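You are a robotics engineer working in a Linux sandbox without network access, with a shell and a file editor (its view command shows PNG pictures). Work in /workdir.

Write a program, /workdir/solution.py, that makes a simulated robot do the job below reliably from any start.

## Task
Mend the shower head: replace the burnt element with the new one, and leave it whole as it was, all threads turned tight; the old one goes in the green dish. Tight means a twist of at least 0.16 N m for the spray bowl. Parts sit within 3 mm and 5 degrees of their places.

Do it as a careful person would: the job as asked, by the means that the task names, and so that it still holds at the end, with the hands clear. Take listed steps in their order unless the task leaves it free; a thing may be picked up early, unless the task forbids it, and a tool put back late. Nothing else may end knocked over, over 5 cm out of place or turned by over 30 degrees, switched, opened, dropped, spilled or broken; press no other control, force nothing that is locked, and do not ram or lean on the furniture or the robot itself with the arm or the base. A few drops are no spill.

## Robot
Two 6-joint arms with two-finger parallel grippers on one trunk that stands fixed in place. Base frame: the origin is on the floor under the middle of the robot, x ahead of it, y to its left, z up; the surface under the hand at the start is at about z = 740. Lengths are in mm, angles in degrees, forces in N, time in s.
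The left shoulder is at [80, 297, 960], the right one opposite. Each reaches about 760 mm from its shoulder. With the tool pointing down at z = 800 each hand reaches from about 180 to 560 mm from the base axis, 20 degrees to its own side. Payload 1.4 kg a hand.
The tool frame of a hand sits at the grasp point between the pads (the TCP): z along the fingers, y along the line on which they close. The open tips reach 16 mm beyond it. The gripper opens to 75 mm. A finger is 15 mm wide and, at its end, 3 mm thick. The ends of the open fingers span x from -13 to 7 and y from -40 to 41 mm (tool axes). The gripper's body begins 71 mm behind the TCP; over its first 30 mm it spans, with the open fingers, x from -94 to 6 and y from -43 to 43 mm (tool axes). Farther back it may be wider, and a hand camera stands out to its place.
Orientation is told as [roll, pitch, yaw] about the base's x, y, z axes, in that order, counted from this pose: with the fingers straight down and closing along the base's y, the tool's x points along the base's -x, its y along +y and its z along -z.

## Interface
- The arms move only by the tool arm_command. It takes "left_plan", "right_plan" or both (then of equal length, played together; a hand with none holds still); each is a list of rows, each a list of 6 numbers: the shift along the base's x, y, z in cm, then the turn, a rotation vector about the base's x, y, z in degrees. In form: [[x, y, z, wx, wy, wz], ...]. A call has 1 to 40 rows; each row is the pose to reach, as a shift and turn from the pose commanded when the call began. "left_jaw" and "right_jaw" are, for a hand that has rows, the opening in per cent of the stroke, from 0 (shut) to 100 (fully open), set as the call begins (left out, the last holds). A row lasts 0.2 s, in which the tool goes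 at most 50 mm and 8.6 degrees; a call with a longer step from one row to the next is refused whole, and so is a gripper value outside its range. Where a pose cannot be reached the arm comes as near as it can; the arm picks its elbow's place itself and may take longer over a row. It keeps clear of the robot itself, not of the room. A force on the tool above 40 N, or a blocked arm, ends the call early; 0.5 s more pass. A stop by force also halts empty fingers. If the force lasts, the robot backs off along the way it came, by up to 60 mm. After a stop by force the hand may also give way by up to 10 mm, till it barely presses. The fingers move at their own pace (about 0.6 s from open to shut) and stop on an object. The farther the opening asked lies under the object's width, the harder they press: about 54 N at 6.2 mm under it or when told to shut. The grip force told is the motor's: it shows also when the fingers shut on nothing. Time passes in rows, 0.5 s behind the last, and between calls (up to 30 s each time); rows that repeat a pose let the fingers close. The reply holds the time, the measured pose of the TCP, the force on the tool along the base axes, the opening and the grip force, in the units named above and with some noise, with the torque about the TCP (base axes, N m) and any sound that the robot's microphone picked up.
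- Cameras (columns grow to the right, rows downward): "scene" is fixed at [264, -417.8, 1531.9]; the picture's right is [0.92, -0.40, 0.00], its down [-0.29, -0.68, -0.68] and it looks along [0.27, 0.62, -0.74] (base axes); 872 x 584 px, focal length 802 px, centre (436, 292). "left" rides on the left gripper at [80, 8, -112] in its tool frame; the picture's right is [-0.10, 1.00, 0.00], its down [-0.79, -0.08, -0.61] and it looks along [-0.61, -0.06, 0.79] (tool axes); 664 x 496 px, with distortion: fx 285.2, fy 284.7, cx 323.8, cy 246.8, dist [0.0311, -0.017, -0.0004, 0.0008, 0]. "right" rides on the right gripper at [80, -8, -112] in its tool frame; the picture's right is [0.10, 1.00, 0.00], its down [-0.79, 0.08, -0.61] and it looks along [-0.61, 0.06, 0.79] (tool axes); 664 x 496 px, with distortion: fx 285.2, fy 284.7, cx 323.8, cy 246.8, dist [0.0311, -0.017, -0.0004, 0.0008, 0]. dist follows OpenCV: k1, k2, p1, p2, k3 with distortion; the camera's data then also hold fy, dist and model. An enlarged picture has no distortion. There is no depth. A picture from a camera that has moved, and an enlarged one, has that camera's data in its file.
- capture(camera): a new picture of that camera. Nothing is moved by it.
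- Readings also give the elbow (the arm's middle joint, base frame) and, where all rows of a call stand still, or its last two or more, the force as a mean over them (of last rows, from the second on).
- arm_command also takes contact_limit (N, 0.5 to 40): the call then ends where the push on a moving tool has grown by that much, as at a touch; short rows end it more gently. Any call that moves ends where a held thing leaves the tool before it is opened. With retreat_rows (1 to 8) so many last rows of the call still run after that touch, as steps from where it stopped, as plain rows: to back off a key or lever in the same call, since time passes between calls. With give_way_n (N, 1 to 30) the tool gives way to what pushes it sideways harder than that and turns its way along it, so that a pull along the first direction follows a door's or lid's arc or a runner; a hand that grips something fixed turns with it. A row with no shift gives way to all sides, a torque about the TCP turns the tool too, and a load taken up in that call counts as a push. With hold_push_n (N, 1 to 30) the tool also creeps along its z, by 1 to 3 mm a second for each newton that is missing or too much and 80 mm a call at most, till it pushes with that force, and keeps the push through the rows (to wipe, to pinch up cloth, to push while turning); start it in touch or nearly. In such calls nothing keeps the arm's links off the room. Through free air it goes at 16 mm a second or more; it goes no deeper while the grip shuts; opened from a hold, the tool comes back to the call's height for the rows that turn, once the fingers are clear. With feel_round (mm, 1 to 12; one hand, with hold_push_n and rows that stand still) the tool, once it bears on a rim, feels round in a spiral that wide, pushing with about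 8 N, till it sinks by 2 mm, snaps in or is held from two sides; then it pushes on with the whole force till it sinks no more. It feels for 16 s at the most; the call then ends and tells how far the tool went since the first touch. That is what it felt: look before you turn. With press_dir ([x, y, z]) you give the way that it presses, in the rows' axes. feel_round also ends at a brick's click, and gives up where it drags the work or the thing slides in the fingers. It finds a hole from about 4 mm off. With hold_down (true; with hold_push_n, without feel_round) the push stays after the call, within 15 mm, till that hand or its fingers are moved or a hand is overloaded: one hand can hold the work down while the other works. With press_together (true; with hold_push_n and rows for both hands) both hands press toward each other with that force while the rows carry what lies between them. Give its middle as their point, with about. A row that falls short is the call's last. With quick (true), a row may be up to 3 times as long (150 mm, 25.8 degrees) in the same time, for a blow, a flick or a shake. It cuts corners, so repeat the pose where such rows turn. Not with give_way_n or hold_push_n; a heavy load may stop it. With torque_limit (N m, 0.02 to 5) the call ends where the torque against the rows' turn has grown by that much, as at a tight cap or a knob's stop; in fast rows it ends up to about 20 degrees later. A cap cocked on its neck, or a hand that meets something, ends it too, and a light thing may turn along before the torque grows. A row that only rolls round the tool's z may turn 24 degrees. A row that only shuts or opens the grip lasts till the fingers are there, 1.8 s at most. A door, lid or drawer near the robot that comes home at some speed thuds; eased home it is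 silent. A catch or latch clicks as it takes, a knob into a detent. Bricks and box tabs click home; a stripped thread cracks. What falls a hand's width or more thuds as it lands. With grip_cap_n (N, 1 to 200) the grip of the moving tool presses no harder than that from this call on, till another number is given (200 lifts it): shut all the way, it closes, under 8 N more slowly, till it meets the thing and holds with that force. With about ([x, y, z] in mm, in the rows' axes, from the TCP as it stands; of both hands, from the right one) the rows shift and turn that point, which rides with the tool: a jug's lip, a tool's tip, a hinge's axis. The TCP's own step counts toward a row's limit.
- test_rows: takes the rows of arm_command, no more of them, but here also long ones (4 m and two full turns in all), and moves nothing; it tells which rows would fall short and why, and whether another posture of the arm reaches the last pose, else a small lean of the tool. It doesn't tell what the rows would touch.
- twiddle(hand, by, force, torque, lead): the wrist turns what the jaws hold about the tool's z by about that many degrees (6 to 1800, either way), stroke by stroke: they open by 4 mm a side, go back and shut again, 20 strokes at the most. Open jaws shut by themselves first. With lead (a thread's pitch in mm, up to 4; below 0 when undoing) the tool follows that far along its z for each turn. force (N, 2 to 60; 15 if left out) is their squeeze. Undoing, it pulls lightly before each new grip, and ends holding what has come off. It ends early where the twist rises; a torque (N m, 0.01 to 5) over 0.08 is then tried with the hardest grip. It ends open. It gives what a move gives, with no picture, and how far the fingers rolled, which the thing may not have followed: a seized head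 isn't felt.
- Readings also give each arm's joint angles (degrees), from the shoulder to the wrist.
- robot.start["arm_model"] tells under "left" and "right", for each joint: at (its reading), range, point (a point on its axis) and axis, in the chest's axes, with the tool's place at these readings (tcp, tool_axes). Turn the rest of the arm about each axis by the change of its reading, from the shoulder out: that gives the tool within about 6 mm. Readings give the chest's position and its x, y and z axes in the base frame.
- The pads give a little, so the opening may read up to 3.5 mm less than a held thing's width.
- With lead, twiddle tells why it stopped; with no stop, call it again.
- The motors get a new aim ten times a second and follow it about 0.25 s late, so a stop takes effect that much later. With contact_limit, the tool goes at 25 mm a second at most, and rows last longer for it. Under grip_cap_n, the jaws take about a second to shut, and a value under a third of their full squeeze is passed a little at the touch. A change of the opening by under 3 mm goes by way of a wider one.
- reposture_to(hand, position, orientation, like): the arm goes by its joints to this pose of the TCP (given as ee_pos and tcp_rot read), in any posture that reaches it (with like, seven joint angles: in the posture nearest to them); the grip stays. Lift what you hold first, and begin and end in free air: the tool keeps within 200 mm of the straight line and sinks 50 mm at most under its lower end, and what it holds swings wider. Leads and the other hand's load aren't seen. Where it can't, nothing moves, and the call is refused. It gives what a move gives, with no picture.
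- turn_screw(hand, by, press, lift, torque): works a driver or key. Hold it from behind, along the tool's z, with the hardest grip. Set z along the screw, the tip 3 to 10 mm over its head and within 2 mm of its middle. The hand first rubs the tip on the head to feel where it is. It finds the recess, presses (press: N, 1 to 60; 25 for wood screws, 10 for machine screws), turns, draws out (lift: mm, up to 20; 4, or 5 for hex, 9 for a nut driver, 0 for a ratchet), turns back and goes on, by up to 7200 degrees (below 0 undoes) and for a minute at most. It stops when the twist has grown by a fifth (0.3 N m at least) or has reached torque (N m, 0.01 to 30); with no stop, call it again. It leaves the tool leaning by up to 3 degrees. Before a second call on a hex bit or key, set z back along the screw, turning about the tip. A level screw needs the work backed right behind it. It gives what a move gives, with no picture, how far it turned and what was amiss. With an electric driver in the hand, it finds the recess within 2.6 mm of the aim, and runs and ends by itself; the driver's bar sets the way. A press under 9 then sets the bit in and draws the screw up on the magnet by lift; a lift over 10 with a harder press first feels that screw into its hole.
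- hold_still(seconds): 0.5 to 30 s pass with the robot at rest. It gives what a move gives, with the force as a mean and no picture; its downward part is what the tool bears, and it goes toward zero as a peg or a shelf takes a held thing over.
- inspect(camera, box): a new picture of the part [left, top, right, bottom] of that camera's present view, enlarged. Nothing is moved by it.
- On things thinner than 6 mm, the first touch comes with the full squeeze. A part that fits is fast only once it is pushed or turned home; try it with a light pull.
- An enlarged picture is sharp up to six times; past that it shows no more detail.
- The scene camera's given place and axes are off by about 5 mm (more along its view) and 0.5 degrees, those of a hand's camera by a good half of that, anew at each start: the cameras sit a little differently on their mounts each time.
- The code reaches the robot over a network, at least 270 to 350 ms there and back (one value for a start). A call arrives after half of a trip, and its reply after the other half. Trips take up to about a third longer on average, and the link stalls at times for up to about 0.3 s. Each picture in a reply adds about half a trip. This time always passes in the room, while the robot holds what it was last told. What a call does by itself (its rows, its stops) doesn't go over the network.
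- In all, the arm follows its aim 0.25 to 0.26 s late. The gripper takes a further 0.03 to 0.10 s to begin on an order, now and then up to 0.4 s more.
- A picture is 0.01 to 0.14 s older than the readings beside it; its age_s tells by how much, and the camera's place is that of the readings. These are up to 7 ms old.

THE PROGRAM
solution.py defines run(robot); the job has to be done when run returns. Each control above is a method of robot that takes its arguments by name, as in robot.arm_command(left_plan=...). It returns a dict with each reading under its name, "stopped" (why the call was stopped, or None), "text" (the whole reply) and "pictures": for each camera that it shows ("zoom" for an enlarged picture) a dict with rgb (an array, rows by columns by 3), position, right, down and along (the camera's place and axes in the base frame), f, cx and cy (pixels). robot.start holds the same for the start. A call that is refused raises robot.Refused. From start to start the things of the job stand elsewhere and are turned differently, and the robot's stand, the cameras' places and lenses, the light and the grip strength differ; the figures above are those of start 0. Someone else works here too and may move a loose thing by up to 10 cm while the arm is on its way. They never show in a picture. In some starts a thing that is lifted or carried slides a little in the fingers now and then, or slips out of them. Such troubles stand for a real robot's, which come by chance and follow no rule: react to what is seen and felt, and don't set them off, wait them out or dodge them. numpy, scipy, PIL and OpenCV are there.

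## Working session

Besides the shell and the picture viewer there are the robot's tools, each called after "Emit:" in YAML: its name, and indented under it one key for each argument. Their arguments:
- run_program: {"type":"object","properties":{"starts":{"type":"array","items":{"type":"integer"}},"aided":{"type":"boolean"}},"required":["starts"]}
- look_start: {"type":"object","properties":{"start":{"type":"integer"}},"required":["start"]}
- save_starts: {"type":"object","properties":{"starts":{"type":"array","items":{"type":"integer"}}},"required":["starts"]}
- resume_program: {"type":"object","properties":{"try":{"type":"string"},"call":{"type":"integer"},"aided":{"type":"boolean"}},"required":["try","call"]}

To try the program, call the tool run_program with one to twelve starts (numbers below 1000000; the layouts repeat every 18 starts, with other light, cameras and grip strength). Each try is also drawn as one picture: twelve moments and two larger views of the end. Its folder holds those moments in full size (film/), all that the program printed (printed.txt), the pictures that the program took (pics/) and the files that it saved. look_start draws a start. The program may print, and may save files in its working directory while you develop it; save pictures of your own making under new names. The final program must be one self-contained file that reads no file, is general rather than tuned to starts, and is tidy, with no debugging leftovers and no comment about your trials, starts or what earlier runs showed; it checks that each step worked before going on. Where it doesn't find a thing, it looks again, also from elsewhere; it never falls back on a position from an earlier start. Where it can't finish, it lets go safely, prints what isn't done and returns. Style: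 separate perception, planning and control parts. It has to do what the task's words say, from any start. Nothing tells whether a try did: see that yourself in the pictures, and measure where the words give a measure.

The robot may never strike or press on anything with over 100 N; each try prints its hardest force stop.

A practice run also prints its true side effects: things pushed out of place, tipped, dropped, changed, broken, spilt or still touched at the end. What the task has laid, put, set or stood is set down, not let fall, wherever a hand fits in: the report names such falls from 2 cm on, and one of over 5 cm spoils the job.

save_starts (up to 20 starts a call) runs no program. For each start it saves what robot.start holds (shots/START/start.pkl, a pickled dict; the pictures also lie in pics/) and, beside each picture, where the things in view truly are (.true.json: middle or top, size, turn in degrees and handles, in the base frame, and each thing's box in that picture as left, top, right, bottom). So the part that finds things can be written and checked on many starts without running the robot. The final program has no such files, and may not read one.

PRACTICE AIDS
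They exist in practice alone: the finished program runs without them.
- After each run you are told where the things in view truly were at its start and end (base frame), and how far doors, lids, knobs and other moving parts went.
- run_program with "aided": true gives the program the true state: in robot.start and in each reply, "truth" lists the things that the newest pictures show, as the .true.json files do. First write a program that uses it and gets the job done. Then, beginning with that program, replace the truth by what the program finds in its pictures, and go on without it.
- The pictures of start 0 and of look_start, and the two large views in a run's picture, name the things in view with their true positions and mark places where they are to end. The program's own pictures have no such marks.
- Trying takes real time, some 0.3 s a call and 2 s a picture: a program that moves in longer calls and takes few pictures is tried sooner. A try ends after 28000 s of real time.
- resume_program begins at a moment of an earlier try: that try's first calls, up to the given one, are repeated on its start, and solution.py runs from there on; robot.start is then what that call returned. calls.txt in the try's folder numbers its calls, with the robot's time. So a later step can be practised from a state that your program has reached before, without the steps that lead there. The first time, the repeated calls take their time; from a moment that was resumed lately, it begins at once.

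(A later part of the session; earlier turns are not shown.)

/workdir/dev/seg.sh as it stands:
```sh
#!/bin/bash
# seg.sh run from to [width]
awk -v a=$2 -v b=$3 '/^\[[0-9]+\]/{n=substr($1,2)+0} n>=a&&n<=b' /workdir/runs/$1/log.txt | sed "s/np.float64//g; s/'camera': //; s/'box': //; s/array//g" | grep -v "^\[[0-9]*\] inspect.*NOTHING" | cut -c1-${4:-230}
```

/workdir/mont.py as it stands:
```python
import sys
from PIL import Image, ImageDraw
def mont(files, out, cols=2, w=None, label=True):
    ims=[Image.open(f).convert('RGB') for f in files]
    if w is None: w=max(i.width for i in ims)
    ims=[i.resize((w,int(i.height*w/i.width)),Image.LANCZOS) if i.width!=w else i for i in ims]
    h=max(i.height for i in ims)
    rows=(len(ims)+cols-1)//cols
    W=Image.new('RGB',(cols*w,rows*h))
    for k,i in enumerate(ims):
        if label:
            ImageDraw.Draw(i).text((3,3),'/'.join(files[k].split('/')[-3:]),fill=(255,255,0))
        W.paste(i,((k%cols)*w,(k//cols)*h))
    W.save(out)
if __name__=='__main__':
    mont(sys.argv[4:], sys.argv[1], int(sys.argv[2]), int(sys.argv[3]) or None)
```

```bash
cd /workdir && dev/seg.sh 047_start204 111 310 200 | grep -v "arm_command.*stop=None" | head -230
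```

```text
[111] t=363.4 hold left   {'seconds': 0.5} -> p=[600.8, 483.9, 851.2] r=[-1.0, -32.0, 19.1] F=[0.7, 1.3, -2.0] Tz=0.03 w=57.3 g=0.0 
=== checkpoint remove_bowl at call 111
##### remove_chamber t=363.4 undone=900
    best_grasp ('left', 'chamber', (Grasp(yaw=(-7.10618365440351), lean=(30.0), hold=None, aside=0.0), (9.58940133714798)))
[112] t=366.9 arm_ left 11 [ -79.5 -241.4   22.    -0.1    2.2  -25.7] {'left_jaw': 100.0} -> p=[517.5, 241.2, 872.8] r=[-1.2, -28.4, -6.9] F=[4.5, -0.7, -0.4] Tz=0.06 w=75.3 g=0.1 
[113] inspect {'left', [137, 16, 512, 296]}
      fit CHAMBER p=[524.1 240.  783. ] d=[-1.2 -2.  -0.2] tilt=[ 0.7  0.3 57.3] yaw=1.7 share=0.88 n=165
[114] t=370.4 arm_ left 8 [  2.7  -0.3 -23.5  -0.2  -0.9   0.3] {'left_jaw': 100.0} -> p=[520.5, 240.9, 852.6] r=[-1.2, -30.1, -6.9] F=[-2.6, 1.1, 1.0] Tz=0.03 w=75.3 g=0.0 
[115] inspect {'left', [217, 101, 426, 257]}
      fit CHAMBER p=[524.9 240.6 781.8] d=[-0.3  0.2 -1.3] tilt=[ 0.  -0.  57.3] yaw=1.7 share=0.71 n=236
[116] t=373.8 arm_ left 8 [ 0.2 -0.1 -4.   0.1  0.6  0.3] {'left_jaw': 100.0} -> p=[521.2, 240.1, 849.6] r=[-1.2, -29.7, -7.0] F=[-0.1, 0.1, 0.6] Tz=-0.02 w=75.3 g=0.1 
[117] inspect {'left', [218, 102, 429, 260]}
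      fit CHAMBER p=[524.6 239.8 781.9] d=[-0.3 -0.8  0.1] tilt=[ 0.  -0.  57.3] yaw=1.7 share=0.70 n=236
[118] t=377.2 arm_ left 8 [ -1.   -0.  -23.   -0.    0.2   0.4]  -> p=[520.5, 239.8, 826.2] r=[-1.3, -29.4, -6.5] F=[-1.3, -0.1, 1.7] Tz=-0.04 w=75.3 g=0.1 
[119] inspect {'left', [213, 136, 436, 303]}
      fit CHAMBER p=[524.4 239.3 781.3] d=[-0.1 -0.5 -0.6] tilt=[ 0.2 -0.1 57.3] yaw=1.7 share=0.90 n=308
[120] t=380.3 arm_ left 2 [0. 0. 0. 0. 0. 0.] {'grip_cap_n': 30.0, 'left_jaw': 0.0} -> p=[520.8, 240.5, 824.6] r=[-1.2, -29.2, -6.5] F=[-4.1, 0.8, 0.3] Tz=0.01 w=52.9 g=28.6 
      TRUE [('heating chamber', [525.0, 239.0, 810.0], -89.0, 0)]
    take ('chamber', 900, None)
[121] t=383.5 arm_ left 12 [ 0.  0. 66.  0.  0.  0.]  -> p=[521.8, 240.6, 887.3] r=[-1.2, -29.6, -6.5] F=[0.0, 0.4, -2.1] Tz=-0.03 w=52.9 g=28.9 
[122] t=385.6 arm_ left 5 [-1.8 61.2 17.4  0.   0.1  7.5]  -> p=[520.7, 301.5, 905.9] r=[-1.1, -29.5, 1.0] F=[4.0, 1.0, -0.2] Tz=-0.04 w=52.9 g=28.4 
FORCED DROP chamber row 5 of 21 [524.9 300.7 862.6]
[123] t=387.1 arm_ left 2 [0. 0. 0. 0. 0. 0.] {'left_jaw': 79.86666666666666} -> p=[520.7, 301.8, 905.9] r=[-1.1, -29.5, 1.1] F=[1.6, 0.2, -0.5] Tz=-0.03 w=59.7 g=0.1 
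[124] t=391.7 arm_ left 2 [0. 0. 0. 0. 0. 0.] {'grip_cap_n': 15.0, 'left_jaw': 0.0} -> p=[521.0, 301.7, 906.4] r=[-1.1, -29.6, 1.1] F=[3.8, 0.2, 0.5] Tz=-0.07 w=0.1 g=0.1 
Trouble: the chamber slipped out of the fingers
[125] t=396.1 arm_ left 18 [-356.   198.3   53.6  -12.1   22.7   58.3] {'left_jaw': 100.0} -> p=[166.3, 503.1, 961.9] r=[0.0, -5.2, 60.8] F=[-1.4, -1.1, -0.6] Tz=0.02 w=74.8 g=0.0 
[126] capture {'scene'}
[127] inspect {'scene', [297, 224, 471, 341]}
      resting CHAMBER at [516.2 392.9 752. ] p=[517.5 395.4 807.2] tilt=[  0.2   0.4 -57.3] share=0.83 n=262
      TRUE [('heating chamber', [515.0, 391.0, 780.0], 109.0, 180)]
    hunt ('chamber', ([517.1, 393.8, 780.2]), ([  0.2,   0.4, -57.3]), None)
    best_grasp ('left', 'chamber', (Grasp(yaw=(11.577564488574204), lean=54.0, hold=(18.0), aside=0.0), (11.32455532033676)))
    best_grasp ('left', 'chamber', (Grasp(yaw=(11.577564488574204), lean=54.0, hold=(18.0), aside=0.0), (11.32455532033676)))
    best_grasp ('right', 'chamber', (Grasp(yaw=(56.61850319783738), lean=54.0, hold=(18.0), aside=0.0), (-127.27357431022438)))
    best_grasp ('left', 'chamber', (Grasp(yaw=(11.577564488574204), lean=54.0, hold=(18.0), aside=0.0), (11.32455532033676)))
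[128] t=422.3 arm_ left 15 [ 344.5 -110.7 -122.    30.1  -40.6  -46.2] {'left_jaw': 100.0} -> p=[507.0, 388.4, 838.6] r=[1.7, -53.4, 9.1] F=[-0.1, 1.1, 2.3] Tz=-0.06 w=74.8 g=0.0 
[129] inspect {'left', [107, 0, 535, 320]}
      fit CHAMBER p=[515.9 391.2 806.7] d=[-1.1 -2.5 -1.5] tilt=[ -0.4  -0.4 -57.3] yaw=77.1 share=0.69 n=181
[130] t=425.9 arm_ left 9 [  1.5   0.7 -23.9  -1.4  -0.1   0.9] {'left_jaw': 100.0} -> p=[507.9, 389.3, 815.1] r=[-0.3, -53.1, 11.8] F=[-2.0, -0.5, 2.2] Tz=-0.08 w=74.8 g=0.1 
[131] inspect {'left', [207, 80, 432, 248]}
      fit CHAMBER p=[516.  392.8 806.7] d=[0.1 1.6 0. ] tilt=[ -0.6  -0.6 -57.3] yaw=77.1 share=0.88 n=433
[132] t=429.2 arm_ left 8 [  1.    1.8 -21.7  -0.2  -0.2  -0.2]  -> p=[509.1, 391.4, 793.0] r=[-0.4, -53.3, 12.2] F=[-2.4, -0.5, 0.9] Tz=0.0 w=74.8 g=0.1 
[133] inspect {'left', [208, 122, 435, 292]}
      fit CHAMBER p=[516.5 392.4 806.9] d=[ 0.5 -0.4  0.1] tilt=[ -0.8  -0.7 -57.3] yaw=77.1 share=0.88 n=229
[134] t=432.0 arm_ left 2 [0. 0. 0. 0. 0. 0.] {'grip_cap_n': 30.0, 'left_jaw': 0.0} -> p=[510.4, 392.6, 793.2] r=[-0.6, -53.8, 12.4] F=[-1.2, -0.8, 0.8] Tz=0.02 w=52.8 g=27.3 
      TRUE [('heating chamber', [515.0, 392.0, 780.0], 109.0, 180)]
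    take ('chamber', 900, None)
[135] t=440.9 arm_ left 31 [-67.1  71.3  19.5 -89.7  43.6  79.5]  -> p=[440.0, 463.4, 809.8] r=[0.2, 34.0, 116.0] F=[2.6, 2.0, -1.3] Tz=-0.06 w=52.8 g=25.4 
[136] inspect {'left', [204, 121, 434, 292]}
      fit CHAMBER p=[435.1 476.6 806.1] d=[-1.4 -0.9  1.8] tilt=[ 25.  -51.5  -2.8] yaw=-155.4 share=0.98 n=175
[137] t=443.6 arm_ left 4 [  3.6   0.6 -14.4  -2.2  -1.8   0.4]  -> p=[445.6, 464.1, 798.7] r=[-0.4, 37.1, 116.6] F=[-1.7, -1.5, 1.6] Tz=-0.01 w=52.8 g=25.4 
[138] t=448.0 arm_ left 18 [0. 0. 0. 0. 0. 0.] {'hold_push_n': 2.0, 'press_dir': [0.0, 0.0, -1.0]} -> p=[446.9, 462.8, 788.9] r=[-0.5, 38.3, 116.8] F=[-2.0, -2.4, 3.7] Tz=-0.01 w=52.8 g=25.3 
[139] t=449.9 arm_ left 2 [0. 0. 0. 0. 0. 0.] {'left_jaw': 92.0} -> p=[446.6, 462.8, 789.4] r=[-0.3, 38.4, 117.0] F=[0.0, -0.3, 1.0] Tz=-0.01 w=68.5 g=0.0 
[140] t=451.3 arm_ left 3 [-8.6 16.5 23.5  0.   0.   0. ]  -> p=[440.2, 479.1, 806.1] r=[-1.1, 38.3, 116.5] F=[0.7, -0.2, -1.2] Tz=0.05 w=68.5 g=0.1 
[141] inspect {'left', [213, 95, 438, 263]}
      fit CHAMBER p=[440.3 475.6 785.3] d=[-0.5  0.9  1. ] tilt=[ 26.3 -50.8   2.8] yaw=-151.3 share=0.78 n=352
Trouble: the chamber lies the other way round
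[142] t=455.0 arm_ left 9 [-20.4  38.4  99.8   0.    0.    0. ]  -> p=[421.3, 520.5, 910.3] r=[-1.9, 38.0, 116.1] F=[-2.9, -4.1, 0.3] Tz=0.04 w=68.5 g=0.1 
[143] t=458.7 arm_ left 14 [-256.3  -20.5   49.7   44.8    0.4  -53.9] {'left_jaw': 100.0} -> p=[162.1, 496.4, 957.0] r=[0.3, -4.4, 60.7] F=[1.4, 2.4, 0.9] Tz=0.02 w=74.6 g=0.1 
    best_grasp ('left', 'chamber', (Grasp(yaw=0, lean=54.0, hold=None, aside=0.0), (9.187313310979533)))
[144] t=462.4 arm_ left 14 [ 284.1  -32.3 -117.6  -45.     0.4   54. ] {'left_jaw': 100.0} -> p=[442.5, 467.3, 841.4] r=[-0.2, 37.5, 115.9] F=[-0.2, 0.6, 1.2] Tz=-0.05 w=74.6 g=0.0 
[145] inspect {'left', [160, 95, 488, 340]}
      fit CHAMBER p=[466.5 424.1 786.7] d=[ 0.5 -1.9 -1.4] tilt=[-26.4  50.9  -1.7] yaw=-151.8 share=0.97 n=136
[146] t=466.1 arm_ left 9 [  3.   -5.6 -25.6  -0.    0.2   1.4] {'left_jaw': 92.0} -> p=[446.4, 461.6, 815.1] r=[0.1, 37.4, 117.6] F=[-0.7, -1.6, 1.3] Tz=-0.03 w=68.6 g=0.0 
[147] inspect {'left', [227, 148, 423, 294]}
      fit CHAMBER p=[466.6 424.2 786.3] d=[ 0.1  0.2 -0.4] tilt=[-26.2  50.9  -1.8] yaw=-151.9 share=0.89 n=236
[148] t=469.5 arm_ left 8 [ -0.2   0.2 -21.8  -0.1  -0.2  -0.2]  -> p=[446.4, 461.2, 792.4] r=[0.0, 37.4, 117.5] F=[-2.6, -0.6, 1.6] Tz=-0.05 w=68.6 g=0.1 
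[149] inspect {'left', [208, 134, 434, 303]}
      fit CHAMBER p=[466.4 424.2 786.3] d=[-0.2 -0.  -0. ] tilt=[-26.1  51.   -2.2] yaw=-151.9 share=0.98 n=258
[150] t=472.4 arm_ left 2 [0. 0. 0. 0. 0. 0.] {'grip_cap_n': 30.0, 'left_jaw': 0.0} -> p=[446.6, 461.5, 792.3] r=[-0.1, 37.4, 117.5] F=[-1.3, -0.8, 1.6] Tz=-0.05 w=52.6 g=28.2 
      TRUE [('heating chamber', [452.0, 449.0, 779.0], -153.0, 90)]
    take ('chamber', 900, None)
[151] t=479.3 arm_ left 30 [ 12.3 -38.9  60.9  94.1 -40.3 -75.8]  -> p=[456.2, 422.6, 848.9] r=[-1.3, -52.6, 18.3] F=[2.5, 0.1, -0.3] Tz=0.05 w=52.6 g=27.2 
[152] t=481.4 arm_ left 5 [ 15.3  36.  -27.    1.   -2.    3.7]  -> p=[472.6, 457.9, 824.4] r=[-1.0, -55.1, 21.3] F=[-2.4, -2.5, 1.2] Tz=0.04 w=52.6 g=26.6 
[153] inspect {'left', [209, 134, 435, 303]}
      fit CHAMBER p=[480.  460.7 780.7] d=[-1.5 -0.1 -2.3] tilt=[ 1.9  1.6 57.2] yaw=85.5 share=0.88 n=164
[154] t=483.9 arm_ left 4 [ -2.6  -1.2 -17.    1.6  -1.9   0.4]  -> p=[472.6, 455.0, 809.2] r=[-0.4, -57.2, 20.6] F=[-0.3, 0.4, 1.7] Tz=-0.02 w=52.6 g=26.6 
[155] t=488.3 arm_ left 18 [0. 0. 0. 0. 0. 0.] {'hold_push_n': 2.0, 'press_dir': [0.0, 0.0, -1.0]} -> p=[477.0, 457.4, 794.1] r=[0.0, -59.2, 20.4] F=[-0.4, -0.5, 1.1] Tz=0.01 w=52.6 g=26.9 
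[156] t=489.7 arm_ left 2 [0. 0. 0. 0. 0. 0.] {'left_jaw': 100.0} -> p=[475.7, 455.9, 793.0] r=[0.1, -59.0, 20.2] F=[0.2, 2.0, -0.6] Tz=-0.01 w=75.1 g=0.1 
[157] t=491.1 arm_ left 3 [ 0.  0. 30.  0.  0.  0.]  -> p=[474.9, 455.1, 822.3] r=[0.1, -59.0, 20.2] F=[-0.4, -1.0, -3.4] Tz=0.0 w=75.1 g=0.0 
[158] inspect {'left', [198, 65, 446, 250]}
      fit CHAMBER p=[484.5 459.9 752. ] d=[-1.4 -1.   1.6] tilt=[-0.5 -0.1 57.3] yaw=85.3 share=0.79 n=287
      TRUE [('heating chamber', [484.0, 460.0, 780.0], 121.0, 180), ('new element', [610.0, 122.0, 776.0], 146.0, 0), ('spray bowl', [648.0, 405.0, 788.0], 175.0, 0), ('burnt element', [524.0, 239.0, 
    put_down (([478.8, 460.7, 752. ]), None)
[159] t=493.3 hold left   {'seconds': 0.5} -> p=[474.6, 454.9, 821.9] r=[0.1, -58.8, 20.1] F=[0.8, 0.1, -2.8] Tz=0.0 w=75.1 g=0.0 
=== checkpoint remove_chamber at call 159
##### discard_burnt t=493.3 undone=900
    best_grasp ('left', 'burnt element', (Grasp(yaw=(-27.10618365440351), lean=(30.0), hold=None, aside=0.0), (9.739115250033132)))
    into_dish ('left', (11.3), 24, ([ 15.6, -11.2,   6.5]))
    best_grasp ('right', 'burnt element', (Grasp(yaw=(59.3527835841865), lean=(60.0), hold=None, aside=0.0), (4.20473076363832)))
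    into_dish ('right', (11.3), 30, ([-19.3, -11.4,   8. ]))
[160] t=497.9 arm_ left 14 [-309.6   45.1  138.1  -35.4   41.9   36.8] {'left_jaw': 100.0} -> p=[165.4, 501.9, 959.7] r=[0.4, -5.1, 60.2] F=[-0.2, -1.9, -1.4] Tz=0.03 w=75.1 g=0.0 
[161] t=505.6 arm_ right 34 [337.  698.4 -89.1  39.3 -31.1  30.8] {'right_jaw': 0.0} -> p=[496.7, 199.3, 869.9] r=[49.4, 0.6, -28.1] F=[-4.7, -5.1, 0.9] Tz=0.07 w=0.2 g=44.2 
[162] inspect {'right', [58, 0, 491, 323]}
      fit HOUSING p=[526.9 250.5 770.3] d=[ 1.6  8.5 17.1] tilt=[-2.5 -2.4 57.2] yaw=1.6 share=0.75 n=269
[163] t=508.8 arm_ right 7 [  1.5   3.  -25.9   2.5  -3.1  -0.5]  -> p=[500.3, 201.9, 845.6] r=[53.3, -1.0, -28.6] F=[-0.1, -0.3, 2.1] Tz=0.04 w=0.2 g=43.7 
[164] inspect {'right', [160, 56, 459, 280]}
      fit HOUSING p=[521.7 246.4 767.1] d=[-0.8  0.1  0. ] tilt=[-0.1 -0.  57.3] yaw=1.7 share=0.74 n=406
[165] t=512.0 arm_ right 7 [ -2.9   0.4 -17.4  -0.    0.   -0.2]  -> p=[496.5, 200.8, 826.9] r=[53.0, -0.9, -28.6] F=[-3.8, -3.2, 1.1] Tz=0.05 w=0.2 g=43.8 
[166] t=515.9 arm_ right 15 [0. 0. 0. 0. 0. 0.] {'hold_push_n': 10.0, 'press_dir': [0.0, 0.0, -1.0], 'hold_down': True} -> p=[503.3, 211.9, 812.0] r=[57.8, -1.2, -28.2] F=[-5.9, -5.2, 9.6] Tz=-0.08 w=
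    best_grasp ('left', 'burnt element', (Grasp(yaw=(-27.10618365440351), lean=(30.0), hold=None, aside=0.0), (9.739115250033132)))
[167] t=520.6 arm_ left 18 [ 356.9 -258.2  -86.2    7.5  -26.6  -85.9] {'left_jaw': 100.0} -> p=[518.2, 244.4, 872.0] r=[0.3, -28.9, -27.0] F=[-3.6, -0.1, 0.5] Tz=0.06 w=75.1 g=0.0 
[168] inspect {'left', [138, 15, 506, 290]}
      fit ELEMENT p=[524.5 238.9 782.7] d=[-0.9 -3.1 -1.6] tilt=[ 1.5  0.5 57.3] yaw=1.7 share=0.89 n=140
[169] t=524.8 arm_ left 8 [  5.1  -3.  -22.7  -1.2   0.8  -0.3] {'left_jaw': 73.33333333333333} -> p=[524.3, 241.1, 852.2] r=[-1.2, -29.3, -26.8] F=[0.1, -0.7, 2.3] Tz=0.02 w=54.9 g=0.0 
[170] inspect {'left', [219, 96, 422, 248]}
      fit ELEMENT p=[526.4 240.8 782.8] d=[-0.5  1.2 -0. ] tilt=[-0.1 -0.  57.3] yaw=1.7 share=0.94 n=290
[171] t=528.2 arm_ left 8 [-1.8  1.4 -2.7  0.1  0.4  0.2] {'left_jaw': 73.33333333333333} -> p=[523.0, 243.1, 848.5] r=[-1.5, -28.7, -26.5] F=[0.4, -0.4, 1.6] Tz=0.04 w=54.9 g=0.1 
[172] inspect {'left', [219, 103, 422, 255]}
      fit ELEMENT p=[526.6 241.1 783.4] d=[0.3 0.4 0.5] tilt=[-0.1  0.1 57.3] yaw=1.7 share=0.96 n=291
[173] t=531.7 arm_ left 8 [ -0.4   0.2 -20.8   0.1  -0.3   0. ]  -> p=[523.1, 242.7, 829.3] r=[-1.4, -28.8, -26.5] F=[-0.1, -0.7, 1.7] Tz=0.02 w=54.9 g=0.0 
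[174] inspect {'left', [217, 130, 430, 290]}
      fit ELEMENT p=[526.1 241.6 783.2] d=[-0.4  0.4 -0.2] tilt=[-0.2  0.1 57.3] yaw=1.7 share=0.92 n=282
[175] t=534.6 arm_ left 2 [0. 0. 0. 0. 0. 0.] {'grip_cap_n': 45.0, 'left_jaw': 0.0} -> p=[523.8, 243.0, 828.4] r=[-1.3, -29.2, -26.6] F=[1.6, -0.1, 3.5] Tz=0.02 w=30.8 g=41.0 
      TRUE [('burnt element', [526.0, 240.0, 808.0], -89.0, 0)]
    take ('burnt element', 900, None)
[176] t=536.6 arm_ left 6 [ 0.  0. 28.  0.  0.  0.]  -> p=[524.6, 242.6, 851.6] r=[-1.2, -29.4, -26.8] F=[-0.5, -0.9, -1.3] Tz=-0.01 w=30.8 g=40.7 ['heard: pop']
[177] t=538.1 arm_ left 3 [ 0.  0. 10.  0.  0.  0.]  -> p=[524.6, 242.4, 861.9] r=[-1.2, -29.4, -26.8] F=[-0.5, -1.0, -2.5] Tz=0.04 w=30.8 g=40.5 
[178] t=540.7 arm_ right 9 [-27.4 -51.5  83.8   0.    0.    0. ]  -> p=[471.9, 150.0, 856.9] r=[52.4, -0.6, -30.1] F=[3.9, 2.9, -1.0] Tz=-0.05 w=0.2 g=43.8 
[179] t=548.0 arm_ right 32 [-306.9 -650.   103.1  -40.4   34.6  -30.3] {'right_jaw': 100.0} -> p=[167.2, -498.4, 965.9] r=[1.4, -4.8, -59.9] F=[0.8, -1.8, 0.8] Tz=-0.02 w=74.5 g=0.0 
[180] t=552.5 arm_ left 18 [ -21.7 -258.9   19.3    2.7    4.4   -8.1]  -> p=[502.7, -18.2, 886.3] r=[-1.3, -24.8, -35.7] F=[-5.4, 3.8, -1.4] Tz=-0.04 w=30.8 g=40.5 
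[181] capture {'left'}
      dish [527.9 -24.3 756. ] 0.78
      TRUE [('green dish', [525.0, -25.0, 763.0], -90.0, 0)]
    see_dish (True, ([527.9, -24.3, 756. ]), None)
[182] inspect {'left', [215, 129, 431, 290]}
      fit ELEMENT p=[502.4 -17.2 840.7] d=[ 0.7 -0.1 -0.6] tilt=[ 2.9 -3.  57.1] yaw=-7.2 share=0.94 n=211
    into_dish ('left', (11.3), 25, ([ 16.4, -10.8,   6.7]))
[183] t=557.2 arm_ left 9 [ 23.8  -5.3 -59.4 -16.7 -23.3   1.4]  -> p=[523.5, -20.8, 826.3] r=[-2.0, -52.0, -33.6] F=[0.4, -0.7, 1.2] Tz=-0.05 w=30.8 g=40.0 
[184] t=561.7 arm_ left 18 [0. 0. 0. 0. 0. 0.] {'hold_push_n': 2.0, 'press_dir': [0.0, 0.0, -1.0]} -> p=[527.2, -24.0, 798.0] r=[-2.0, -53.6, -33.6] F=[-1.6, 1.2, 2.9] Tz=-0.01 w=30.8 g=40.3 
[185] t=563.1 arm_ left 2 [0. 0. 0. 0. 0. 0.] {'left_jaw': 73.33333333333333} -> p=[527.3, -23.5, 796.9] r=[-2.0, -53.5, -33.5] F=[-2.7, 1.1, 2.5] Tz=-0.01 w=54.7 g=0.0 
[186] t=564.9 arm_ left 5 [ 0.  0. 50.  0.  0.  0.]  -> p=[526.3, -23.3, 840.8] r=[-2.0, -53.0, -33.6] F=[-0.9, -0.4, -2.6] Tz=0.0 w=54.7 g=0.0 
[187] t=571.2 arm_ left 27 [-361.3  523.3  119.2  -10.3   52.6   88.5] {'left_jaw': 100.0} -> p=[167.1, 502.9, 962.9] r=[-0.2, -5.5, 60.9] F=[0.7, 1.1, 0.0] Tz=0.04 w=74.7 g=0.0 
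[188] capture {'scene'}
      dish [519.9 -28.3 756. ] 0.85
      TRUE []
    see_dish (True, ([519.9, -28.3, 756. ]), None)
[189] inspect {'scene', [368, 398, 646, 584]}
      filled True 0.2
      TRUE [('burnt element', [515.0, -26.0, 772.0], -110.0, 90)]
[190] t=573.5 hold left   {'seconds': 0.5} -> p=[166.4, 502.4, 963.2] r=[-0.1, -5.1, 60.8] F=[-1.1, -0.8, -0.5] Tz=0.05 w=74.7 g=0.0 
=== checkpoint discard_burnt at call 190
##### insert_new t=573.5 undone=900
    best_grasp ('left', 'new element', (Grasp(yaw=(-17.832664162892637), lean=(54.0), hold=None, aside=0.0), (9.96265876949621)))
[191] t=579.4 arm_ left 24 [ 436.7 -376.8 -123.5   19.4  -49.   -73.4] {'left_jaw': 100.0} -> p=[596.7, 124.9, 836.8] r=[0.8, -52.9, -19.2] F=[-3.6, 1.8, 1.5] Tz=-0.03 w=74.7 g=0.0 
[192] inspect {'left', [113, 0, 529, 311]}
      fit ELEMENT p=[610.1 123.1 751.5] d=[ 0.9 -0.2 -0.5] tilt=[ 1.2  0.8 57.3] yaw=0.0 share=0.76 n=131
[193] t=583.3 arm_ left 8 [  7.7   2.  -22.2  -1.5   0.6   0.6] {'left_jaw': 73.33333333333333} -> p=[606.7, 129.1, 816.2] r=[-0.6, -52.9, -16.9] F=[-3.3, 1.0, 1.8] Tz=0.01 w=54.7 g=0.0 
[194] inspect {'left', [202, 84, 423, 250]}
      fit ELEMENT p=[611.6 125.  751.6] d=[-0.3  0.6 -0.2] tilt=[-0.5 -0.  57.3] yaw=0.0 share=0.89 n=303
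[195] t=586.7 arm_ left 8 [ -2.2  -2.1 -22.4  -0.7  -0.3  -0.5]  -> p=[605.9, 126.4, 793.5] r=[-1.6, -53.5, -16.5] F=[-4.0, 1.4, 1.4] Tz=0.04 w=54.7 g=0.1 
[196] inspect {'left', [212, 127, 434, 293]}
      fit ELEMENT p=[611.  124.  751.4] d=[-0.  -0.9 -0.1] tilt=[-0.3 -0.1 57.3] yaw=0.0 share=0.88 n=254
[197] t=590.3 arm_ left 9 [-1.6 -0.5  0.4  0.1 -0.2 -0.1]  -> p=[603.5, 125.8, 793.4] r=[-1.6, -53.7, -16.6] F=[-3.8, 0.5, 1.6] Tz=0.02 w=54.7 g=0.0 
[198] inspect {'left', [214, 129, 433, 292]}
      fit ELEMENT p=[610.4 122.7 751.4] d=[-0.4 -1.2  0. ] tilt=[-0.   0.  57.3] yaw=0.0 share=0.89 n=252
[199] inspect {'left', [252, 124, 384, 222]}
      pins yaw=55.0 share=0.58 n=368
[200] t=594.4 arm_ left 2 [0. 0. 0. 0. 0. 0.] {'grip_cap_n': 45.0, 'left_jaw': 0.0} -> p=[604.9, 125.5, 794.3] r=[-1.7, -54.1, -16.5] F=[-0.3, -0.2, 3.0] Tz=0.04 w=30.9 g=44.1 
      TRUE [('new element', [610.0, 123.0, 776.0], 146.0, 1)]
    take ('new element', 900, None)
[201] t=598.4 arm_ left 16 [-80.6 122.6  74.9   0.   -0.  -53.3]  -> p=[527.2, 249.5, 869.0] r=[-2.3, -53.7, -68.8] F=[-3.9, -0.6, 0.8] Tz=0.04 w=30.9 g=44.2 
[202] inspect {'left', [210, 126, 431, 291]}
      fit ELEMENT p=[525.4 244.3 825.6] d=[-0.3  0.4 -0.7] tilt=[ 2.2 -0.4 57.3] yaw=2.1 share=0.94 n=205
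[203] inspect {'left', [99, 0, 522, 316]}
      fit HOUSING p=[527.5 240.1 755. ] d=[ 2.2 -1.9  1.7] tilt=[-0.8  1.  57.3] yaw=1.7 share=0.91 n=481
      TRUE [('new element', [526.0, 243.0, 847.0], 92.0, 3), ('shower housing', [557.0, 240.0, 774.0], -90.0, 0)]
    see_in_housing ('new element', ([-1.1,  3. , 70.7]), ([ 2.9, -1.5]), 0.5, None)
[204] t=602.9 arm_ left 8 [ -1.   -1.9 -10.9  -1.4  -2.9   0. ]  -> p=[521.9, 246.5, 858.2] r=[1.0, -55.6, -72.0] F=[-0.1, -0.2, 0.4] Tz=0.04 w=30.9 g=44.0 
[205] inspect {'left', [210, 124, 433, 290]}
      fit ELEMENT p=[523.4 241.2 815.2] d=[-0. -0. -0.] tilt=[ 0.4 -0.3 57.3] yaw=1.8 share=0.94 n=200
[206] inspect {'left', [170, 0, 466, 221]}
      fit HOUSING p=[526.2 242.9 754.7] d=[ 0.2  0.9 -0.1] tilt=[ 0.  -0.  57.3] yaw=1.7 share=0.91 n=763
      TRUE [('new element', [523.0, 239.0, 837.0], 92.0, 0), ('shower housing', [557.0, 240.0, 774.0], -90.0, 0)]
    see_in_housing ('new element', ([-2.9, -1.6, 60.5]), ([ 0.4, -0.3]), 0.1, None)
[207] inspect {'left', [251, 120, 384, 219]}
      pins yaw=0.8 share=0.72 n=478
[208] inspect {'left', [243, 52, 394, 165]}
      holes yaw=0.2 from 1.7
[209] inspect {'left', [210, 124, 432, 290]}
      fit ELEMENT p=[523.5 241.2 815.1] d=[ 0. -0. -0.] tilt=[ 0.4 -0.3 57.3] yaw=0.8 share=0.94 n=206
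[210] inspect {'left', [169, 0, 467, 222]}
      fit HOUSING p=[526.3 242.9 754.9] d=[0.1 0.  0.2] tilt=[-0.   0.  57.3] yaw=0.2 share=0.91 n=757
      TRUE [('new element', [523.0, 239.0, 837.0], 92.0, 0), ('shower housing', [557.0, 240.0, 774.0], -90.0, 0)]
    see_in_housing ('new element', ([-2.8, -1.7, 60.2]), ([ 0.4, -0.3]), 0.6, None)
[211] t=611.1 arm_ left 8 [  2.8   1.7 -18.2   0.    0.    0. ]  -> p=[524.9, 247.5, 840.6] r=[0.8, -55.7, -71.8] F=[-0.1, -0.9, 1.8] Tz=0.05 w=30.9 g=43.5 
[212] inspect {'left', [210, 124, 432, 290]}
      fit ELEMENT p=[526.6 242.3 797.3] d=[ 0.1 -0.   0.1] tilt=[ 0.4 -0.1 57.3] yaw=0.9 share=0.91 n=194
[213] inspect {'left', [168, 36, 463, 257]}
      fit HOUSING p=[526.4 242.7 754.8] d=[ 0.1 -0.2 -0.1] tilt=[-0.  -0.  57.3] yaw=0.2 share=0.89 n=676
      TRUE [('new element', [526.0, 240.0, 819.0], 92.0, 0), ('shower housing', [557.0, 240.0, 774.0], -90.0, 0)]
    see_in_housing ('new element', ([ 0.2, -0.4, 42.5]), ([ 0.4, -0. ]), 0.7, None)
[214] t=614.5 arm_ left 3 [-0.2  0.6 -6.9  0.   0.   0. ]  -> p=[525.2, 247.9, 834.4] r=[0.3, -55.8, -71.3] F=[-1.6, 0.1, 1.4] Tz=-0.02 w=30.9 g=44.3 
[215] t=617.1 arm_ left 9 [0. 0. 0. 0. 0. 0.] {'hold_push_n': 4.0, 'press_dir': [-0.06361441677623275, 0.18551211399732961, -0.9805806756909201]} -> p=[524.8, 247.8, 828.6] r=[0.1, -57.0, -71.5] F=[-1
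[216] t=619.4 arm_ left 2 [0. 0. 0. 0. 0. 0.] {'left_jaw': 73.33333333333333} -> p=[524.9, 247.3, 829.3] r=[0.2, -57.1, -71.6] F=[-0.1, 0.2, -0.4] Tz=0.01 w=54.9 g=0.0 
[217] t=620.8 arm_ left 3 [ 0.  0. 30.  0.  0.  0.]  -> p=[526.7, 248.9, 852.6] r=[1.3, -57.1, -72.4] F=[3.5, 0.7, -0.2] Tz=0.02 w=54.9 g=0.0 
[218] inspect {'left', [201, 76, 424, 243]}
      fit ELEMENT p=[526.3 243.2 786.8] d=[0.  1.8 1.7] tilt=[-0.1  0.2 57.3] yaw=0.5 share=0.92 n=312
[219] inspect {'left', [153, 5, 466, 238]}
      fit HOUSING p=[526.3 243.7 755.6] d=[-0.1  1.   0.8] tilt=[ 0.  -0.3 57.3] yaw=0.2 share=0.90 n=654
      TRUE [('new element', [526.0, 240.0, 808.0], 91.0, 0), ('shower housing', [557.0, 240.0, 774.0], -90.0, 0)]
    see_in_housing ('new element', ([-0.1, -0.2, 31.2]), ([-0. ,  0.3]), 0.3, None)
[220] t=624.2 hold left   {'seconds': 0.5} -> p=[526.5, 248.9, 852.7] r=[1.3, -57.1, -72.4] F=[3.4, 0.2, -1.4] Tz=0.01 w=54.9 g=0.1 
=== checkpoint insert_new at call 220
##### refit_chamber t=624.2 undone=900
    best_grasp ('left', 'chamber', (Grasp(yaw=(20.64985843568418), lean=(30.0), hold=None, aside=0.0), (11.32455532033676)))
[221] t=628.7 arm_ left 16 [-46.3 209.4 -10.8  11.4  26.2  90.5] {'left_jaw': 100.0} -> p=[480.6, 457.4, 842.9] r=[-0.2, -31.5, 19.9] F=[1.3, 0.3, 0.1] Tz=-0.04 w=74.9 g=0.1 
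[222] inspect {'left', [125, 1, 513, 291]}
      fit CHAMBER p=[482.5 462.6 752.4] d=[-1.4  2.9  0.4] tilt=[ 2.1  0.  57.3] yaw=85.3 share=0.70 n=132
[223] t=632.2 arm_ left 9 [  1.2   3.8 -23.8  -1.8   3.2   0.6] {'left_jaw': 100.0} -> p=[479.3, 461.8, 819.3] r=[-0.4, -27.1, 21.1] F=[-2.9, -1.6, -0.2] Tz=-0.05 w=74.9 g=0.0 
[224] inspect {'left', [215, 109, 423, 264]}
      fit CHAMBER p=[485.6 462.4 752.5] d=[-0.2 -0.2 -0. ] tilt=[-0.2 -0.4 57.3] yaw=85.3 share=0.65 n=218
[225] t=635.6 arm_ left 8 [  1.9  -1.4 -22.4   0.3  -1.   -0.3]  -> p=[480.7, 461.3, 798.4] r=[-0.5, -27.9, 21.0] F=[-1.9, -1.1, 0.6] Tz=0.0 w=74.9 g=0.1 
[226] inspect {'left', [211, 135, 432, 300]}
      fit CHAMBER p=[485.3 461.1 751.6] d=[-0.1 -0.9 -0.9] tilt=[ 0.3  0.  57.3] yaw=85.3 share=0.60 n=202
[227] t=638.9 arm_ left 8 [ 0.5 -1.9 -1.9  0.   0.  -0.2]  -> p=[480.7, 459.4, 796.6] r=[-0.4, -27.8, 20.8] F=[-1.6, 0.4, 1.4] Tz=0.0 w=74.9 g=0.1 
[228] inspect {'left', [213, 137, 434, 302]}
      fit CHAMBER p=[485.9 460.2 751.6] d=[ 0.4 -0.9 -0. ] tilt=[-0.   0.  57.3] yaw=85.3 share=0.61 n=208
[229] t=641.9 arm_ left 2 [0. 0. 0. 0. 0. 0.] {'grip_cap_n': 30.0, 'left_jaw': 0.0} -> p=[481.2, 459.8, 796.6] r=[-0.6, -28.1, 20.8] F=[1.1, 0.2, 4.4] Tz=-0.02 w=52.3 g=27.4 
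      TRUE [('heating chamber', [483.0, 461.0, 780.0], 122.0, 180)]
    take ('chamber', 900, None)
[230] t=644.8 arm_ left 25 [  44.2 -211.9  112.1   -0.    -0.   -83.6]  -> p=[494.4, 437.2, 899.8] r=[-0.5, -28.8, 11.9] F=[1.5, 0.4, 1.7] Tz=-0.03 w=18.1 g=0.0 ['stopped in row 11 (left hand): the he
Trouble: the chamber slipped out of the fingers
[231] t=648.7 arm_ left 15 [-329.4   62.8   60.2  -14.    20.1   47.5] {'left_jaw': 100.0} -> p=[167.0, 504.5, 959.0] r=[0.4, -5.9, 60.7] F=[0.9, 2.7, 1.5] Tz=-0.02 w=75.1 g=0.1 
[232] capture {'scene'}
[233] inspect {'scene', [271, 205, 438, 316]}
      resting CHAMBER at [492.8 467.9 752. ] p=[493.  470.9 806.8] tilt=[  0.1   0.4 -57.3] share=0.84 n=265
      TRUE [('heating chamber', [490.0, 466.0, 780.0], 125.0, 180)]
    hunt ('chamber', ([492.5, 468.5, 780.2]), ([  0.1,   0.4, -57.3]), None)
    best_grasp ('left', 'chamber', (Grasp(yaw=(21.269711625377578), lean=54.0, hold=(18.0), aside=0.0), (11.32455532033676)))
```

```bash
cd /workdir && ls runs/047_start204 | head -30; ls runs/047_start204/fit1[2-5]*; ls runs/047_start200/fit1[12]*; ls runs/047_start206/fit1[12]* runs/047_start206/fit3[0-2]*; cat dev/insdata.py | head -60
```

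```text
calls.txt
film
film.png
fit004_001_BOWL.jpg
fit007_002_resting.jpg
fit008_003_shape.jpg
fit009_004_shape.jpg
fit012_005_shape.jpg
fit013_006_shape.jpg
fit015_007_BOWL.jpg
fit017_008_BOWL.jpg
fit019_009_BOWL.jpg
fit021_010_BOWL.jpg
fit023_011_BOWL.jpg
fit025_012_BOWL.jpg
fit027_013_BOWL.jpg
fit029_014_BOWL.jpg
fit031_015_BOWL.jpg
fit036_016_BOWL.jpg
fit038_017_BOWL.jpg
fit043_018_BOWL.jpg
fit045_019_BOWL.jpg
fit050_020_BOWL.jpg
fit052_021_BOWL.jpg
fit057_022_BOWL.jpg
fit059_023_BOWL.jpg
fit064_024_BOWL.jpg
fit066_025_BOWL.jpg
fit071_026_BOWL.jpg
fit073_027_BOWL.jpg
runs/047_start204/fit127_046_resting.jpg
runs/047_start204/fit129_047_CHAMBER.jpg
runs/047_start204/fit131_048_CHAMBER.jpg
runs/047_start204/fit133_049_CHAMBER.jpg
runs/047_start204/fit136_050_CHAMBER.jpg
runs/047_start204/fit141_051_CHAMBER.jpg
runs/047_start204/fit145_052_CHAMBER.jpg
runs/047_start204/fit147_053_CHAMBER.jpg
runs/047_start204/fit149_054_CHAMBER.jpg
runs/047_start204/fit153_055_CHAMBER.jpg
runs/047_start204/fit158_056_CHAMBER.jpg
runs/047_start200/fit110_041_CHAMBER.jpg
runs/047_start200/fit112_042_CHAMBER.jpg
runs/047_start200/fit120_043_resting.jpg
runs/047_start200/fit122_044_CHAMBER.jpg
runs/047_start200/fit124_045_CHAMBER.jpg
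runs/047_start200/fit126_046_CHAMBER.jpg
runs/047_start206/fit110_041_CHAMBER.jpg
runs/047_start206/fit118_042_resting.jpg
runs/047_start206/fit119_043_resting.jpg
runs/047_start206/fit121_044_CHAMBER.jpg
runs/047_start206/fit123_045_CHAMBER.jpg
runs/047_start206/fit125_046_CHAMBER.jpg
runs/047_start206/fit129_047_CHAMBER.jpg
runs/047_start206/fit300_139_CHAMBER.jpg
runs/047_start206/fit300_140_CHAMBER.jpg
runs/047_start206/fit300_141_CHAMBER.jpg
runs/047_start206/fit300_142_CHAMBER.jpg
runs/047_start206/fit300_143_CHAMBER.jpg
runs/047_start206/fit301_144_HOUSING.jpg
runs/047_start206/fit303_145_CHAMBER.jpg
runs/047_start206/fit304_146_CHAMBER.jpg
runs/047_start206/fit304_147_CHAMBER.jpg
runs/047_start206/fit304_148_CHAMBER.jpg
runs/047_start206/fit304_149_CHAMBER.jpg
runs/047_start206/fit304_150_CHAMBER.jpg
runs/047_start206/fit305_151_HOUSING.jpg
runs/047_start206/fit308_152_CHAMBER.jpg
runs/047_start206/fit309_153_CHAMBER.jpg
runs/047_start206/fit309_154_CHAMBER.jpg
runs/047_start206/fit309_155_CHAMBER.jpg
runs/047_start206/fit309_156_CHAMBER.jpg
runs/047_start206/fit309_157_CHAMBER.jpg
runs/047_start206/fit314_158_CHAMBER.jpg
runs/047_start206/fit315_159_CHAMBER.jpg
runs/047_start206/fit319_160_resting.jpg
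runs/047_start206/fit321_161_CHAMBER.jpg
runs/047_start206/fit325_162_CHAMBER.jpg
runs/047_start206/fit327_163_CHAMBER.jpg
runs/047_start206/fit328_164_CHAMBER.jpg
exec(open('/workdir/dev/pv.py').read())
import re
def calls(run):
    f=f'/workdir/runs/{run}/log.txt'
    L=open(f if os.path.exists(f) else f'/workdir/runs/{run}/printed.txt').read().split('\n')
    pics=[p for p in sorted(glob.glob(f'/workdir/runs/{run}/pics/*.png'),key=lambda p:int(os.path.basename(p).split('_')[0])) if '/000_' not in p]
    ns=[int(re.match(r'\[(\d+)\]',l)[1]) for l in L if re.match(r'\[\d+\] (inspect|capture)',l)]
    assert len(ns)==len(pics),(len(ns),len(pics))
    return L,dict(zip(ns,pics))
def vec(s,key='p'): return np.array([float(x) for x in re.search(key+r'=\[([^\]]*)\]',s)[1].split()])
def cases(prefixes):
  for run in sorted(os.listdir('/workdir/runs')):
    if not run.startswith(prefixes): continue
    try: L,P=calls(run)
    except Exception as e: continue
    for i,l in enumerate(L):
        if l.strip().startswith('holes'):
            n=int(re.match(r'\[(\d+)\]',L[i-1])[1])
            back=L[max(i-12,0):i][::-1]
            try:
                tr=[x for x in back if 'TRUE' in x][0]; h=[x for x in back if 'fit HOUSING' in x][0]; e=[x for x in back if 'fit ELEMENT' in x][0]; pl=[x for x in back if 'pins' in x][0]
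            except IndexError: continue
            ty=lambda nm: float(re.search(r"'%s', \[[^\]]*\], (\S+),"%nm,tr)[1])
            yield dict(run=run,n=n,holes=P[n],pins=P[n-1],hpic=P[n-2],epic=P[n-3],hp=vec(h),ep=vec(e),y0=float(re.search(r'from (\S+)',l)[1]),yh=float(re.search(r'yaw=(\S+)',l)[1]),yp=float(re.search(r'yaw=(\S+)',pl)[1]),true=wrap(ty('new element')-ty('shower housing'),180),th=ty('shower housing')+90)
if __name__=='__main__':
    C=list(cases(('031','032','033','034')))
    for c in C: print(c['run'],c['n'],'pins',c['yp'],'holes',c['yh'],'from',c['y0'],'rel',round(wrap(c['yp']-c['yh'],180),1),'true',c['true'],'err',round(wrap(c['true']-c['yp']+c['yh'],180),1),'err0',round(wrap(c['true']-c['yp']+c['y0'],180),1),'true housing',c['th'])
    sheet([loadpic(c['holes'])['rgb'] for c in C[-12:]],cols=4,w=480)
```

```bash
cd /workdir && python mont.py pics/m.png 4 480 runs/047_start204/fit127_046* runs/047_start204/fit136_050* runs/047_start204/fit141_051* runs/047_start204/fit149* runs/047_start204/fit158* runs/047_start204/fit226* runs/047_start200/fit120_043* runs/047_start200/fit126_046* runs/047_start206/fit119_043* runs/047_start206/fit123* runs/047_start206/fit125* runs/047_start206/fit129*
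```

```text
(no output)
```

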